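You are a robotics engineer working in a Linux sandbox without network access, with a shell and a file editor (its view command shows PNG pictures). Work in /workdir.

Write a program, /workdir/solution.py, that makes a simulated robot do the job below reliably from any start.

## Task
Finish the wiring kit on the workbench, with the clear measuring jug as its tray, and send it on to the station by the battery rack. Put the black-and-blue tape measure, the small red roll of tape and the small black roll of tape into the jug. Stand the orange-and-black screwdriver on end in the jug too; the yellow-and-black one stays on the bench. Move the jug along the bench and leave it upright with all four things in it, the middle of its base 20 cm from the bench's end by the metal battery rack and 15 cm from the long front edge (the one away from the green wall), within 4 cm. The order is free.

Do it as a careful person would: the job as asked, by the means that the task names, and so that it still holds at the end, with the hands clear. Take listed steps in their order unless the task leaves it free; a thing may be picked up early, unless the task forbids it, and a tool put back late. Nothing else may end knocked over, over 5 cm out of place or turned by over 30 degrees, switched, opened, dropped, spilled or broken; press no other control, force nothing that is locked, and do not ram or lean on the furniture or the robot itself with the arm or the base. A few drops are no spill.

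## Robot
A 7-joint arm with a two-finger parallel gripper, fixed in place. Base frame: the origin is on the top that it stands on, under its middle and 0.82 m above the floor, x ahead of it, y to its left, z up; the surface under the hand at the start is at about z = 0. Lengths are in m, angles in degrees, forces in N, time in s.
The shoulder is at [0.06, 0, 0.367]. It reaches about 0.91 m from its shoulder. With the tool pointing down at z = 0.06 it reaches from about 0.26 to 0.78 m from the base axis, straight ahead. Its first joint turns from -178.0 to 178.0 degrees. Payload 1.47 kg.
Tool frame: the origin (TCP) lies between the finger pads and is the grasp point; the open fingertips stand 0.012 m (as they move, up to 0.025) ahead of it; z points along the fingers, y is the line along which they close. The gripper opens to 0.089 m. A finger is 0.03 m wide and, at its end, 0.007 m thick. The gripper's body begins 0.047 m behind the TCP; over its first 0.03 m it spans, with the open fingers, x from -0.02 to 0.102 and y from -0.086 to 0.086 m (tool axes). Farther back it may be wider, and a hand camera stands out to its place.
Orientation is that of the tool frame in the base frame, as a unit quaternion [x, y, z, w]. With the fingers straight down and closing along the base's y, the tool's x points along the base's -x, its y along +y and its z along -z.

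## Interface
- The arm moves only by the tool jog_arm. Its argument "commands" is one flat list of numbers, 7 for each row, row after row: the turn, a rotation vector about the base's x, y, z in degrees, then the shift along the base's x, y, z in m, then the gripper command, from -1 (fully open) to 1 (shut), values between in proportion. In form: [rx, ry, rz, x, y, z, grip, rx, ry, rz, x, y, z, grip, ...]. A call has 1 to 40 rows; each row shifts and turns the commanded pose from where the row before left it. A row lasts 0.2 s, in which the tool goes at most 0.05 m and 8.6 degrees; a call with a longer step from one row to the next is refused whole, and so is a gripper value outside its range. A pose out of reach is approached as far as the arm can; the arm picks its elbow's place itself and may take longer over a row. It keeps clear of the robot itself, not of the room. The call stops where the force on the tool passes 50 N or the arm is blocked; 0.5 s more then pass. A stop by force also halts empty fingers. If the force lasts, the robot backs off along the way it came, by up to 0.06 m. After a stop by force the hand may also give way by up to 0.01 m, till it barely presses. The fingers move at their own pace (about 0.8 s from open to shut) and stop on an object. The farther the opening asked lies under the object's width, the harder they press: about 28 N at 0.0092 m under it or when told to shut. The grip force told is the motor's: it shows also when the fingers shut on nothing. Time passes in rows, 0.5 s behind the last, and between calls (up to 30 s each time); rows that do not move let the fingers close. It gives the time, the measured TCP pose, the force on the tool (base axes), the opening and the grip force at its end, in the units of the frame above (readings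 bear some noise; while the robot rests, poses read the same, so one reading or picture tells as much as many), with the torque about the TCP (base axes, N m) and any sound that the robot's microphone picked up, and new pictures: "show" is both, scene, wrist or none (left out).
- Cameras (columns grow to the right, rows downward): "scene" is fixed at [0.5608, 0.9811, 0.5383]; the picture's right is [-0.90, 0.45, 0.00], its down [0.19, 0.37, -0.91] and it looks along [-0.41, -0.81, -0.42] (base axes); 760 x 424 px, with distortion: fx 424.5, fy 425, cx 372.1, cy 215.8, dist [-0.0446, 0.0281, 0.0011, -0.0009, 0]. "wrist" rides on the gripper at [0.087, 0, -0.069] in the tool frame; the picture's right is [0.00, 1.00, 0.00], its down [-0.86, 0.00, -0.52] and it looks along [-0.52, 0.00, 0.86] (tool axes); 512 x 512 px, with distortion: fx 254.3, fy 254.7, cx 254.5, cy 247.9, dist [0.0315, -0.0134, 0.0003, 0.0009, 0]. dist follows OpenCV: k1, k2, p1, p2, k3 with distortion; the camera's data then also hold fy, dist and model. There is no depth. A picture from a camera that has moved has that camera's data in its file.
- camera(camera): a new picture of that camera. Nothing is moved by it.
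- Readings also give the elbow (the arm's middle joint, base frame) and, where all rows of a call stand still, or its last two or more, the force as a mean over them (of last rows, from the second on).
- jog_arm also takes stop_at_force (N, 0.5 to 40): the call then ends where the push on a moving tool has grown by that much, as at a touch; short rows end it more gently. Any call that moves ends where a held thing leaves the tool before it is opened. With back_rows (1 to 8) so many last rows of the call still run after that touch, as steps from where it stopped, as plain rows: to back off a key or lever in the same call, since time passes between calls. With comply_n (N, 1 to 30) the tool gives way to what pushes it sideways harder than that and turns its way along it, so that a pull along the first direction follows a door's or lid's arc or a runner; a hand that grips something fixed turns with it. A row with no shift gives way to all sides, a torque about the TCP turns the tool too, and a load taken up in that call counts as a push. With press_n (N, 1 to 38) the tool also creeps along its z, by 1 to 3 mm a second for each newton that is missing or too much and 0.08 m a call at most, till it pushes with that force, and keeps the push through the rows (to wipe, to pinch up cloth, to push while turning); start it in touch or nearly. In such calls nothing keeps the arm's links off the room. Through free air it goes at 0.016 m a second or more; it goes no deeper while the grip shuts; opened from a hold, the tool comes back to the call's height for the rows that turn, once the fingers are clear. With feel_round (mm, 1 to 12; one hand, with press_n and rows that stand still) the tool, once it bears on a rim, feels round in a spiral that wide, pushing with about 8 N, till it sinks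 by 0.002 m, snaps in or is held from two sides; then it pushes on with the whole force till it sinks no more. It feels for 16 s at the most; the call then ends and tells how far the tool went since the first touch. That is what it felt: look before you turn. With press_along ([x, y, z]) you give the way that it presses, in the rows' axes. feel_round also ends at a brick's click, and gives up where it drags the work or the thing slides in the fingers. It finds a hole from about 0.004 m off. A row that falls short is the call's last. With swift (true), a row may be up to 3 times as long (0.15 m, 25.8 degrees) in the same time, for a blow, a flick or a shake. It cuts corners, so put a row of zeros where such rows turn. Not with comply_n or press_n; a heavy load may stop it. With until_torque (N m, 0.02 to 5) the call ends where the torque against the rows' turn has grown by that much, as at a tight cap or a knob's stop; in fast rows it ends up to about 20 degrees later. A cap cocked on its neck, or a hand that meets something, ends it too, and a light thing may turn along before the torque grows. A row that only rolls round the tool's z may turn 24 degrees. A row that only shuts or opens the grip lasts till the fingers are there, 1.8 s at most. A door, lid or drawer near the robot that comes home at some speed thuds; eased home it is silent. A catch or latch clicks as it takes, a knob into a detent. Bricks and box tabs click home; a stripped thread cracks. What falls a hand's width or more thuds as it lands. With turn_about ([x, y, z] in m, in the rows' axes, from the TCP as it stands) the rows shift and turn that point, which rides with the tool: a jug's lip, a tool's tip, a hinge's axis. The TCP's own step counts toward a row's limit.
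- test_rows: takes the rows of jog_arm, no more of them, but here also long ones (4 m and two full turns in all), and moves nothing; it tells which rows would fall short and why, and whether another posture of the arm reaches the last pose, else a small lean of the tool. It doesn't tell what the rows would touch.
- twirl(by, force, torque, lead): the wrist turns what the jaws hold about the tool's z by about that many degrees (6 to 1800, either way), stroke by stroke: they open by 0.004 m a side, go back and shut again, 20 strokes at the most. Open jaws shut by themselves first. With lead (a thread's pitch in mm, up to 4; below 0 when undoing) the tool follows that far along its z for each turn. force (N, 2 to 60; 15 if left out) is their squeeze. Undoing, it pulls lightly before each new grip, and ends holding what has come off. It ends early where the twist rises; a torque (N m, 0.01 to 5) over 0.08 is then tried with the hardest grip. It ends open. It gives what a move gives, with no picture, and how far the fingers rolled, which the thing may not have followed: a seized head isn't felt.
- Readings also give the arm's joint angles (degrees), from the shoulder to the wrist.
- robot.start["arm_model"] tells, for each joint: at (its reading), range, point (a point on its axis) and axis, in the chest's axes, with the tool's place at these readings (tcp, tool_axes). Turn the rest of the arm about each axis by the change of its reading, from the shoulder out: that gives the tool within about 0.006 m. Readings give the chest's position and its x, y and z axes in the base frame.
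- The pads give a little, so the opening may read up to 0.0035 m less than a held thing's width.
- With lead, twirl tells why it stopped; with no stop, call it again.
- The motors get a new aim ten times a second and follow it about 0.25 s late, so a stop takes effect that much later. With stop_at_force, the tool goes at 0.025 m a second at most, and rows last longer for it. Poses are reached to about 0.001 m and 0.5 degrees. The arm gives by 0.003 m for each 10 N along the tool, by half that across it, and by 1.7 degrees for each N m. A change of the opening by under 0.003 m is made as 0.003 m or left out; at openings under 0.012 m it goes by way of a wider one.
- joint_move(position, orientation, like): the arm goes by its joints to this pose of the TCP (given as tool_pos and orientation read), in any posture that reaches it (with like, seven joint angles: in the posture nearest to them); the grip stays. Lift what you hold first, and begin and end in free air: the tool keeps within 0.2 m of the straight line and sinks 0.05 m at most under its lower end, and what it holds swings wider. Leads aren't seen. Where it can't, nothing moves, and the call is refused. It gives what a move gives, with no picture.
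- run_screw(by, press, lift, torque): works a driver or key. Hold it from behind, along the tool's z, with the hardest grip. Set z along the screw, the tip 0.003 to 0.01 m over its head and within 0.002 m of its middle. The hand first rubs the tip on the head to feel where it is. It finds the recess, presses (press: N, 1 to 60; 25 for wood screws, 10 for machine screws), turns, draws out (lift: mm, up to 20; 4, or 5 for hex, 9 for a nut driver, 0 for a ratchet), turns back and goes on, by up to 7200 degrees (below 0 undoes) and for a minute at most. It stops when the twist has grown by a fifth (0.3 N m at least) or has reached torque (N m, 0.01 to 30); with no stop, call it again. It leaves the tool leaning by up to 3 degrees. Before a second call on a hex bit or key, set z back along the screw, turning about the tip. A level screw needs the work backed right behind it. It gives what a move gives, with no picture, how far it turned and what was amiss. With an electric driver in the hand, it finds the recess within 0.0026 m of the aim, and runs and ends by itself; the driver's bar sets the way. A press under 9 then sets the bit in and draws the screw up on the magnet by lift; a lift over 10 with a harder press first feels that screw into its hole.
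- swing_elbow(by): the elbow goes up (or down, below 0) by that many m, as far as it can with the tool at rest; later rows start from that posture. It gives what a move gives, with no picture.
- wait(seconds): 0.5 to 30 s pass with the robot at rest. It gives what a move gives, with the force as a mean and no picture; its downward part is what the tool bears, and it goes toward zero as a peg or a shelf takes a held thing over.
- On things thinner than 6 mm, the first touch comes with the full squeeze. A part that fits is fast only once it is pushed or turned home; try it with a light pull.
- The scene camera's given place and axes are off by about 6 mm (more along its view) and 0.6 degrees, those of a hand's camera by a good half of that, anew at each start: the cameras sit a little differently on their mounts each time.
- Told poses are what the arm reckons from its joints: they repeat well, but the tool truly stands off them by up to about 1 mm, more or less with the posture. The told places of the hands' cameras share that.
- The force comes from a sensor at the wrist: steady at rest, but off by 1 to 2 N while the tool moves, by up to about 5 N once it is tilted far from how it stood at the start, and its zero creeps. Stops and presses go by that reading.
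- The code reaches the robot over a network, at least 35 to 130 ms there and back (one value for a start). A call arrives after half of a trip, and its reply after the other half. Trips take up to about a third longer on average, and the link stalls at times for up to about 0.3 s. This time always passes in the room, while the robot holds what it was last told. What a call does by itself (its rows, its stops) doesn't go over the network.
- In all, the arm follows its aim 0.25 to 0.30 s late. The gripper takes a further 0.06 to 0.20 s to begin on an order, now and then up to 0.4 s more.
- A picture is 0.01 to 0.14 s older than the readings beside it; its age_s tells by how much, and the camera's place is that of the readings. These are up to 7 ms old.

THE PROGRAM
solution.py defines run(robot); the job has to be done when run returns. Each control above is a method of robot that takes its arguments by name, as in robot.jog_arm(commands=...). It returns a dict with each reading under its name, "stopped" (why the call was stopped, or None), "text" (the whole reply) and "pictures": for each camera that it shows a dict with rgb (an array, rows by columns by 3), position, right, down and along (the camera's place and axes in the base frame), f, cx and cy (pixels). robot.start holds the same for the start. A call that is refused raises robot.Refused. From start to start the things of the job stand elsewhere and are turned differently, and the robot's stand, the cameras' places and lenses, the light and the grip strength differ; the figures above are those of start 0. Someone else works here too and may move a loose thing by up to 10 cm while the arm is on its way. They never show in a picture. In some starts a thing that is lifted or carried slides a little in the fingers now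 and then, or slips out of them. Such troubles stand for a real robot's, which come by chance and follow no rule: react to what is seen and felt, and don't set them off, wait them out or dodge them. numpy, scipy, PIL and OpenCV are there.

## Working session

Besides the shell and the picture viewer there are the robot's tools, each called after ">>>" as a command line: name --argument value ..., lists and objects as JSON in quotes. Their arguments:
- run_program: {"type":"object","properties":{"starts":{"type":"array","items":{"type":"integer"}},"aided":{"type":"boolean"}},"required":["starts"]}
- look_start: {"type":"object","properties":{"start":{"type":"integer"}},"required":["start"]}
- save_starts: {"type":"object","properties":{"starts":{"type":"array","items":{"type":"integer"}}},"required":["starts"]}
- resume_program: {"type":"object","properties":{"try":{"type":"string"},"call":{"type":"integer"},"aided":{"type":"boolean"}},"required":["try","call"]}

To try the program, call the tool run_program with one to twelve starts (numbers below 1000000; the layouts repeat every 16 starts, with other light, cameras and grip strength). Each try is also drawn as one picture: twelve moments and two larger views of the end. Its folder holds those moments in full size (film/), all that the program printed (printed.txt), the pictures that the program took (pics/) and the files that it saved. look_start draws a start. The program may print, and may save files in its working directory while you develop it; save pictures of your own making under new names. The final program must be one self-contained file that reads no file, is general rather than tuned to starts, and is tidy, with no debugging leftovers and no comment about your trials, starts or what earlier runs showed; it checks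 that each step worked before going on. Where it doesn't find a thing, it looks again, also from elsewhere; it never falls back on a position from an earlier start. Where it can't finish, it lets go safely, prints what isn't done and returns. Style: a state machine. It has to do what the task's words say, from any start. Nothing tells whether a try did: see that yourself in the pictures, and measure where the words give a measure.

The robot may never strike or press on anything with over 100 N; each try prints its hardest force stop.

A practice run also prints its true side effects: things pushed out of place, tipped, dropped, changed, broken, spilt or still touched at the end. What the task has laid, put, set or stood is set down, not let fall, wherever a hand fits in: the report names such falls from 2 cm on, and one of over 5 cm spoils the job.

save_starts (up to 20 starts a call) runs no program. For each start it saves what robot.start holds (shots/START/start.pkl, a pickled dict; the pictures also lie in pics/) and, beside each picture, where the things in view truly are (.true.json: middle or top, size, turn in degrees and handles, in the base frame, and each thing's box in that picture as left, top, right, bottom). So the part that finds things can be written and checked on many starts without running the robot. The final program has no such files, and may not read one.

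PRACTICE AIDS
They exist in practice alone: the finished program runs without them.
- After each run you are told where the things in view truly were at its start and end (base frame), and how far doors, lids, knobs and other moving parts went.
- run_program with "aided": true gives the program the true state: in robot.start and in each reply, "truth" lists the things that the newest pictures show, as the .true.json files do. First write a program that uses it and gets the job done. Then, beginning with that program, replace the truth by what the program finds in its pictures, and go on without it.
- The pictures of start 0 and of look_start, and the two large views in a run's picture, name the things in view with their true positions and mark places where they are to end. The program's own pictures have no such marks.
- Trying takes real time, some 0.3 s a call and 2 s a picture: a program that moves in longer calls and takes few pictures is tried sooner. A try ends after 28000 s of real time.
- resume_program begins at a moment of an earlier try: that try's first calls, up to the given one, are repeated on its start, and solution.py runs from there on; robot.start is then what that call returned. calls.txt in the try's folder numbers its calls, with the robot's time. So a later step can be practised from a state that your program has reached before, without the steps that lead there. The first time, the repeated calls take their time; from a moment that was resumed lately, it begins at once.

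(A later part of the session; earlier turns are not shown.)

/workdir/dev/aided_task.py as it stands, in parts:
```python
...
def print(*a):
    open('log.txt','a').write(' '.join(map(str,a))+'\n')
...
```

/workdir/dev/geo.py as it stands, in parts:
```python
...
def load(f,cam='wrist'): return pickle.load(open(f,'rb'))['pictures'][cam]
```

View /workdir/v/a.png

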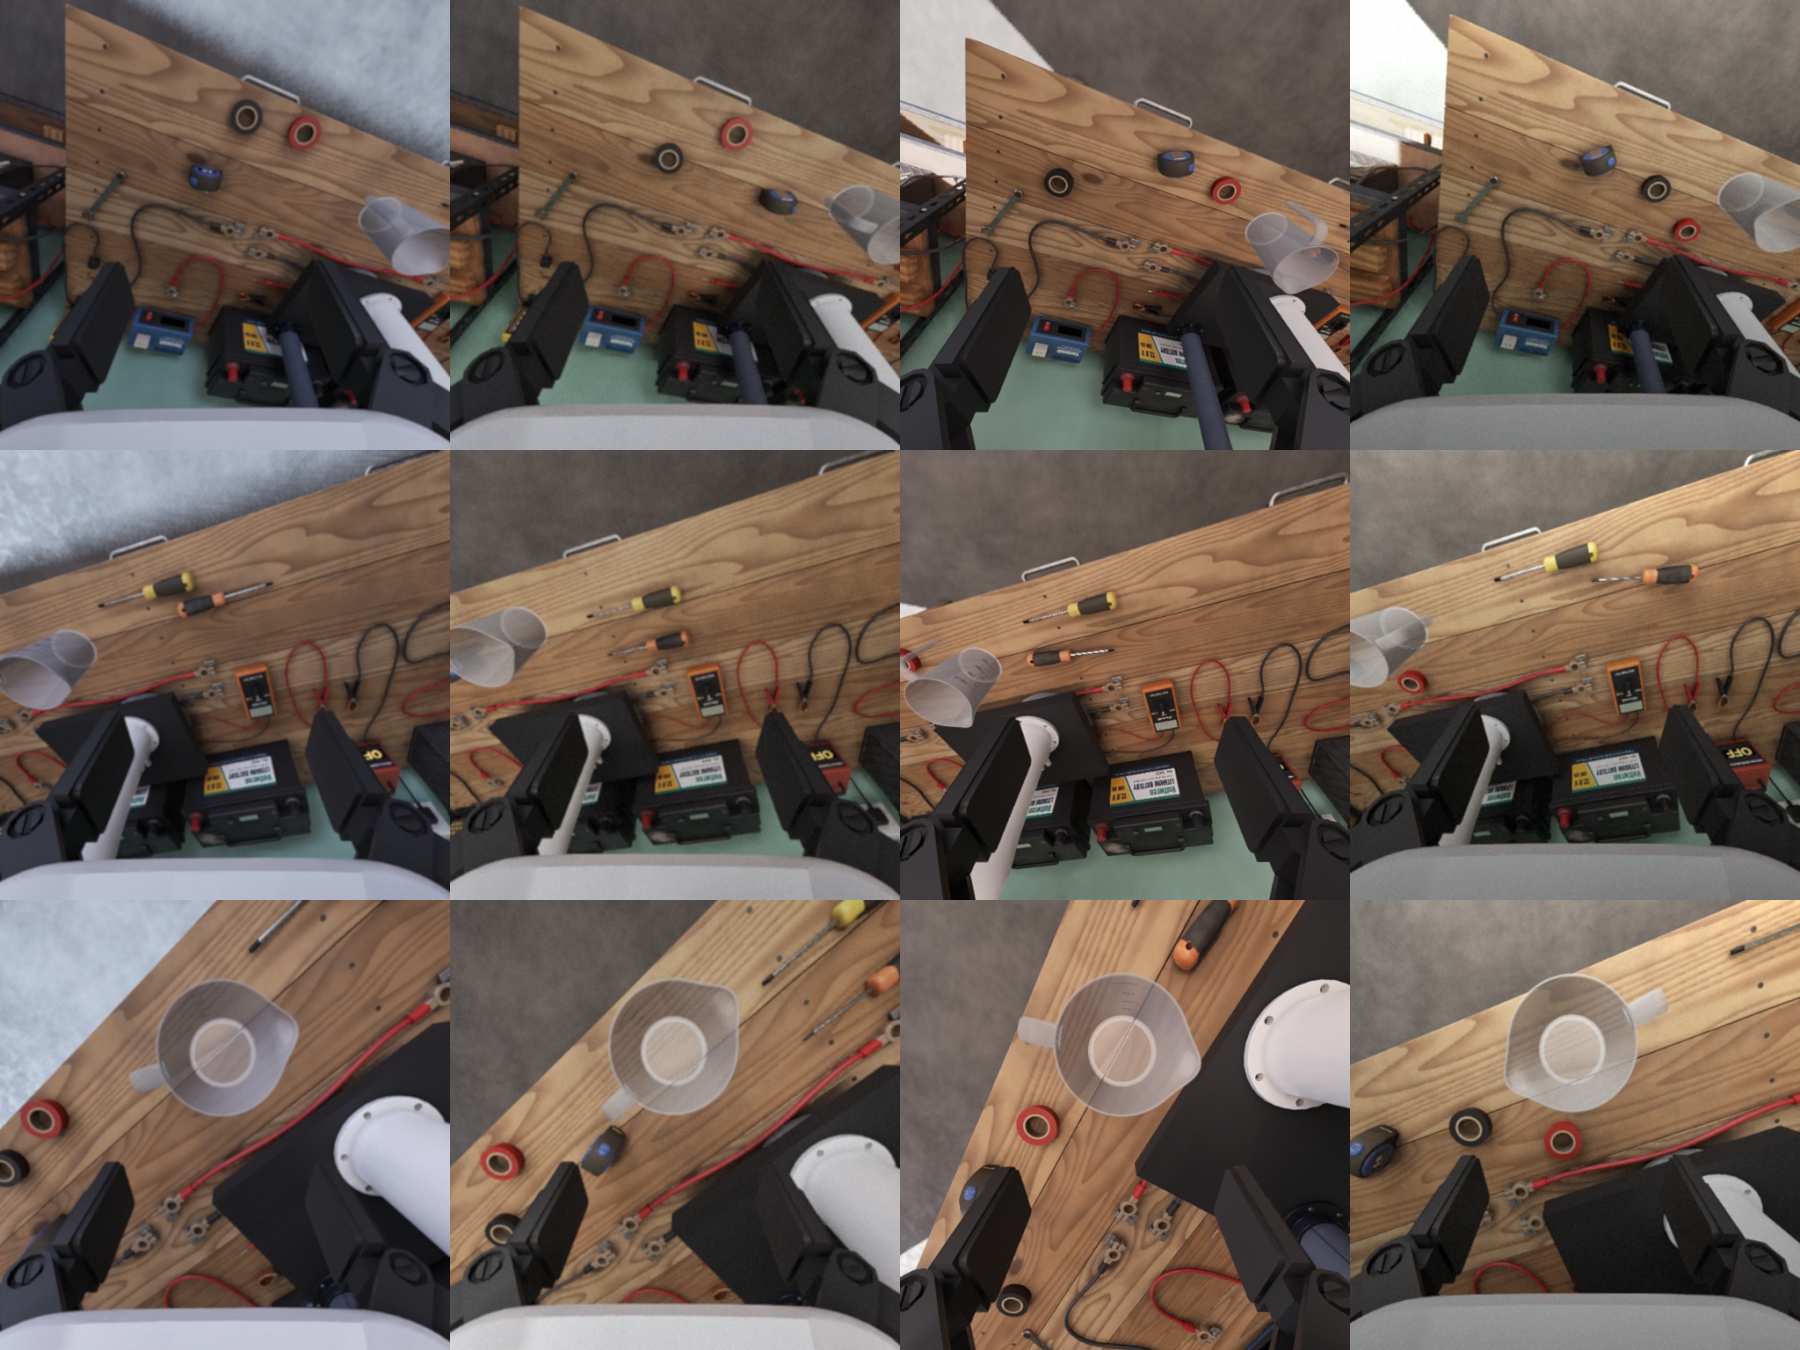

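```bash
cd /workdir; python - <<'E'
import sys,pickle,numpy as np
from scipy.spatial.transform import Rotation
for i in range(16):
    s=pickle.load(open(f'shots/{i}/start.pkl','rb')); c=s['pictures']['wrist']; R=Rotation.from_quat(s['orientation']).as_matrix()
    print(i,((c['position']-np.array(s['tool_pos']))@R).round(3),(np.array(c['along'])@R).round(2),(np.array(c['right'])@R).round(2),c['f'],c['cx'],c['cy'],c['rgb'].shape,s['tool_pos'],s['orientation'],s['joint angles'])
print(c.keys())
E
```

```text
0 [ 0.087  0.    -0.069] [-0.52  0.    0.86] [0. 1. 0.] 254.3 254.5 247.9 (512, 512, 3) [0.3229, 0.4254, 0.4545] [0.0, 1.0, 0.0, 0.0] [51.9, 4.7, 6.7, 90.5, -0.6, 84.9, -121.3]
1 [ 0.087 -0.    -0.069] [-0.52  0.    0.86] [ 0.  1. -0.] 254.3 254.5 247.9 (512, 512, 3) [0.3662, 0.3284, 0.4272] [0.0, 1.0, 0.0, 0.0] [35.9, -6.1, 10.4, 107.0, 1.1, 78.9, -133.9]
2 [ 0.087  0.    -0.069] [-0.52 -0.    0.86] [-0.  1.  0.] 254.3 254.5 247.9 (512, 512, 3) [0.3674, -0.0127, 0.3987] [-0.001, 1.0, -0.001, 0.0] [72.7, -61.0, -45.6, 132.0, -39.2, 97.6, -139.8]
3 [ 0.086  0.    -0.069] [-0.52 -0.    0.86] [-0.  1.  0.] 254.3 254.5 247.9 (512, 512, 3) [0.4206, 0.0451, 0.3936] [0.0, 1.0, 0.0, 0.0] [81.2, -46.5, -52.9, 125.4, -35.3, 87.6, -139.4]
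4 [ 0.087  0.    -0.069] [-0.52 -0.    0.86] [0. 1. 0.] 254.3 254.5 247.9 (512, 512, 3) [0.379, 0.3053, 0.4346] [0.0, 1.0, 0.0, 0.0] [39.8, -7.3, 3.6, 107.3, 0.5, 80.1, -136.7]
5 [ 0.087  0.    -0.069] [-0.52 -0.    0.86] [-0.  1.  0.] 254.3 254.5 247.9 (512, 512, 3) [0.2366, 0.4267, 0.3598] [-0.001, 1.0, 0.0, 0.0] [60.8, -2.7, 6.5, 114.5, 0.3, 68.1, -112.8]
6 [ 0.087 -0.    -0.069] [-0.52  0.    0.86] [ 0.  1. -0.] 254.3 254.5 247.9 (512, 512, 3) [0.0243, 0.4395, 0.4333] [0.0, 1.0, 0.0, 0.0] [87.7, -7.5, 6.4, 107.6, 0.8, 79.9, -86.1]
7 [ 0.087  0.    -0.068] [-0.52  0.    0.86] [ 0.  1. -0.] 254.3 254.5 247.9 (512, 512, 3) [0.3888, -0.0476, 0.363] [-0.002, 1.0, -0.001, 0.001] [59.6, -50.8, -49.5, 135.0, -36.5, 84.7, -153.3]
8 [ 0.087 -0.001 -0.069] [-0.52  0.    0.86] [ 0.  1. -0.] 254.3 254.5 247.9 (512, 512, 3) [0.1259, 0.4838, 0.3701] [0.0, 1.0, 0.0, 0.0] [76.9, 2.2, 5.4, 107.3, -0.2, 70.5, -97.7]
9 [ 0.087 -0.    -0.069] [-0.52 -0.    0.86] [-0.  1.  0.] 254.3 254.5 247.9 (512, 512, 3) [0.1796, 0.4137, 0.4639] [-0.002, 1.0, -0.001, 0.0] [65.2, -8.9, 7.8, 104.1, 1.2, 84.9, -107.3]
10 [ 0.087 -0.    -0.069] [-0.52 -0.    0.86] [-0.  1.  0.] 254.3 254.5 247.9 (512, 512, 3) [0.4593, 0.0822, 0.3574] [0.0, 1.0, 0.0, 0.0] [90.9, -38.2, -63.8, 123.3, -34.6, 78.3, -139.2]
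11 [ 0.089 -0.    -0.067] [-0.52 -0.    0.86] [-0.  1.  0.] 254.3 254.5 247.9 (512, 512, 3) [0.1076, 0.5189, 0.3568] [-0.001, 1.0, 0.0, 0.0] [78.4, 8.9, 6.8, 101.2, -1.1, 69.9, -94.5]
12 [ 0.087 -0.    -0.069] [-0.52  0.    0.86] [ 0.  1. -0.] 254.3 254.5 247.9 (512, 512, 3) [0.4063, 0.2219, 0.3813] [-0.001, 1.0, 0.0, 0.0] [53.2, -13.6, -18.6, 121.5, -4.5, 71.5, -143.5]
13 [ 0.086  0.    -0.069] [-0.52 -0.    0.86] [-0.  1. -0.] 254.3 254.5 247.9 (512, 512, 3) [0.401, 0.1902, 0.3885] [-0.001, 1.0, 0.0, 0.001] [67.3, -20.8, -32.8, 124.0, -11.6, 73.9, -140.6]
14 [ 0.087 -0.    -0.069] [-0.52  0.    0.86] [ 0.  1. -0.] 254.3 254.5 247.9 (512, 512, 3) [0.393, 0.0774, 0.4127] [0.0, 1.0, 0.0, 0.001] [67.5, -38.1, -39.9, 127.2, -23.5, 84.3, -143.4]
15 [ 0.087 -0.    -0.069] [-0.52  0.    0.86] [-0.  1. -0.] 254.3 254.5 247.9 (512, 512, 3) [0.0416, 0.3712, 0.3797] [0.0, 1.0, 0.0, 0.002] [86.0, -20.7, 6.0, 128.8, 2.0, 71.8, -88.9]
dict_keys(['position', 'right', 'down', 'along', 'f', 'cx', 'cy', 'fy', 'dist', 'model', 'age_s', 'rgb'])
```

```bash
cd /workdir; python - <<'E'
import json,numpy as np
for i in range(16):
    d=json.load(open(f'shots/{i}/pics/000_scene.true.json'))
    d=d if isinstance(d,list) else d.get('things',d)
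    out=[]
    for t in d:
        if 'centre' not in t or 'yaw' not in t: 
            if t['name']=='workbench': out.append('B%.2f'%t['top'][0])
            continue
        xy=np.array(t['centre'][:2]); h=np.array([np.cos(np.radians(t['yaw'])),np.sin(np.radians(t['yaw']))])
        if 'jug' in t['name']: xy=xy-0.0145*h
        if 'cross' in t['name']: xy=xy-0.068*h
        v=xy-[0.06,0]; az=np.degrees(np.arctan2(v[1],v[0]))
        out.append('%s(%.2f,%.2f r%.2f rel%d)'%(t['name'][:4],*xy,np.hypot(*v),(t['yaw']-az+180)%360-180))
    print(i,' '.join(out))
E
```

```text
0 tape(0.23,0.52 r0.55 rel27) meas(0.27,0.08 r0.23 rel46) insu(0.38,0.36 r0.49 rel-167) insu(0.37,0.48 r0.58 rel110) cros(0.30,-0.23 r0.33 rel-44)
1 tape(0.18,0.50 r0.52 rel114) meas(0.26,0.07 r0.21 rel-36) insu(0.26,0.32 r0.38 rel-53) insu(0.27,0.59 r0.63 rel143) cros(0.18,-0.32 r0.34 rel70) B0.00
2 tape(0.28,0.24 r0.33 rel-124) meas(0.32,0.06 r0.26 rel78) insu(0.37,0.40 r0.51 rel86) insu(0.28,0.51 r0.56 rel24) cros(0.21,-0.27 r0.31 rel151) flat(0.31,-0.20 r0.32 rel129)
3 tape(0.34,0.75 r0.80 rel-153) meas(0.37,0.06 r0.31 rel170) insu(0.36,0.25 r0.39 rel-49) insu(0.38,0.59 r0.67 rel81) cros(0.23,-0.38 r0.41 rel159) B0.00 flat(0.35,-0.17 r0.33 rel119)
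4 tape(0.24,0.36 r0.40 rel-39) meas(0.25,0.09 r0.22 rel59) insu(0.39,0.14 r0.36 rel19) insu(0.29,0.48 r0.54 rel42) cros(0.20,-0.38 r0.41 rel59) B0.00
5 tape(0.33,0.34 r0.43 rel87) meas(0.35,0.05 r0.30 rel-99) insu(0.40,0.22 r0.40 rel-119) insu(0.26,0.54 r0.58 rel-84) cros(0.39,-0.38 r0.50 rel-133) B0.00 blac(0.11,0.43 r0.43 rel6) righ(0.14,0.31 r0.32 rel-166) righ(0.07,0.31 r0.31 rel-179)
6 tape(0.31,0.40 r0.47 rel-123) meas(0.23,0.10 r0.19 rel-12) insu(0.29,0.26 r0.34 rel116) insu(0.18,0.62 r0.63 rel-1) cros(0.21,-0.07 r0.17 rel-73) B-0.05 blac(0.06,0.43 r0.43 rel0) righ(0.01,0.31 r0.31 rel171) righ(0.09,0.31 r0.31 rel-175)
7 tape(0.23,0.38 r0.42 rel-163) meas(0.36,0.06 r0.31 rel178) insu(0.31,0.29 r0.38 rel123) insu(0.39,0.54 r0.64 rel-81) cros(0.30,-0.25 r0.34 rel179) B0.00 flat(0.38,-0.25 r0.41 rel127)
8 tape(0.23,0.55 r0.58 rel-73) meas(0.35,0.05 r0.30 rel80) insu(0.20,0.39 r0.41 rel165) insu(0.29,0.24 r0.33 rel68) cros(0.36,-0.30 r0.42 rel-132) B0.00 blac(0.11,0.38 r0.38 rel7) span(0.09,0.69 r0.69 rel67) righ(0.14,0.26 r0.27 rel-163) righ(0.07,0.26 r0.26 rel-178) red (-0.20,0.25 r0.36 rel-136)
9 tape(0.35,0.35 r0.46 rel18) meas(0.26,0.10 r0.23 rel-147) insu(0.25,0.27 r0.33 rel75) insu(0.35,0.48 r0.56 rel-69) cros(0.26,-0.40 r0.45 rel72) B0.00
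10 tape(0.34,0.61 r0.68 rel168) meas(0.25,0.11 r0.22 rel-2) insu(0.39,0.45 r0.56 rel-64) insu(0.17,0.60 r0.61 rel133) cros(0.20,-0.27 r0.31 rel117) flat(0.35,-0.13 r0.32 rel113)
11 tape(0.35,0.47 r0.55 rel102) meas(0.27,0.03 r0.21 rel67) insu(0.22,0.28 r0.32 rel25) insu(0.32,0.32 r0.41 rel-131) cros(0.26,-0.41 r0.45 rel84) B0.00 blac(0.11,0.43 r0.43 rel6) righ(0.14,0.31 r0.32 rel-166) righ(0.07,0.31 r0.31 rel-179) red (-0.20,0.30 r0.40 rel-131) span(0.09,0.73 r0.74 rel67)
12 tape(0.33,0.69 r0.74 rel168) meas(0.25,0.10 r0.22 rel-65) insu(0.40,0.38 r0.51 rel-156) insu(0.25,0.45 r0.49 rel57) cros(0.20,-0.25 r0.28 rel135) B0.00
13 tape(0.40,0.48 r0.59 rel7) meas(0.36,0.10 r0.31 rel69) insu(0.24,0.44 r0.48 rel-98) insu(0.18,0.59 r0.60 rel70) cros(0.38,-0.05 r0.32 rel-80) B0.00
14 tape(0.29,0.45 r0.51 rel-111) meas(0.33,0.10 r0.29 rel-103) insu(0.20,0.17 r0.22 rel113) insu(0.27,0.30 r0.37 rel130) cros(0.29,-0.50 r0.55 rel144)
15 tape(0.28,0.53 r0.57 rel-93) meas(0.29,0.09 r0.24 rel-142) insu(0.22,0.33 r0.37 rel0) insu(0.38,0.46 r0.56 rel-85) cros(0.21,-0.32 r0.35 rel134) red (-0.20,0.30 r0.40 rel-131) righ(0.07,0.31 r0.31 rel-179) blac(0.11,0.43 r0.43 rel6) righ(0.14,0.31 r0.32 rel-166) red (-0.03,0.24 r0.26 rel33) blac(-0.11,0.27 r0.32 rel147) red (-0.15,0.51 r0.55 rel-112)
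```

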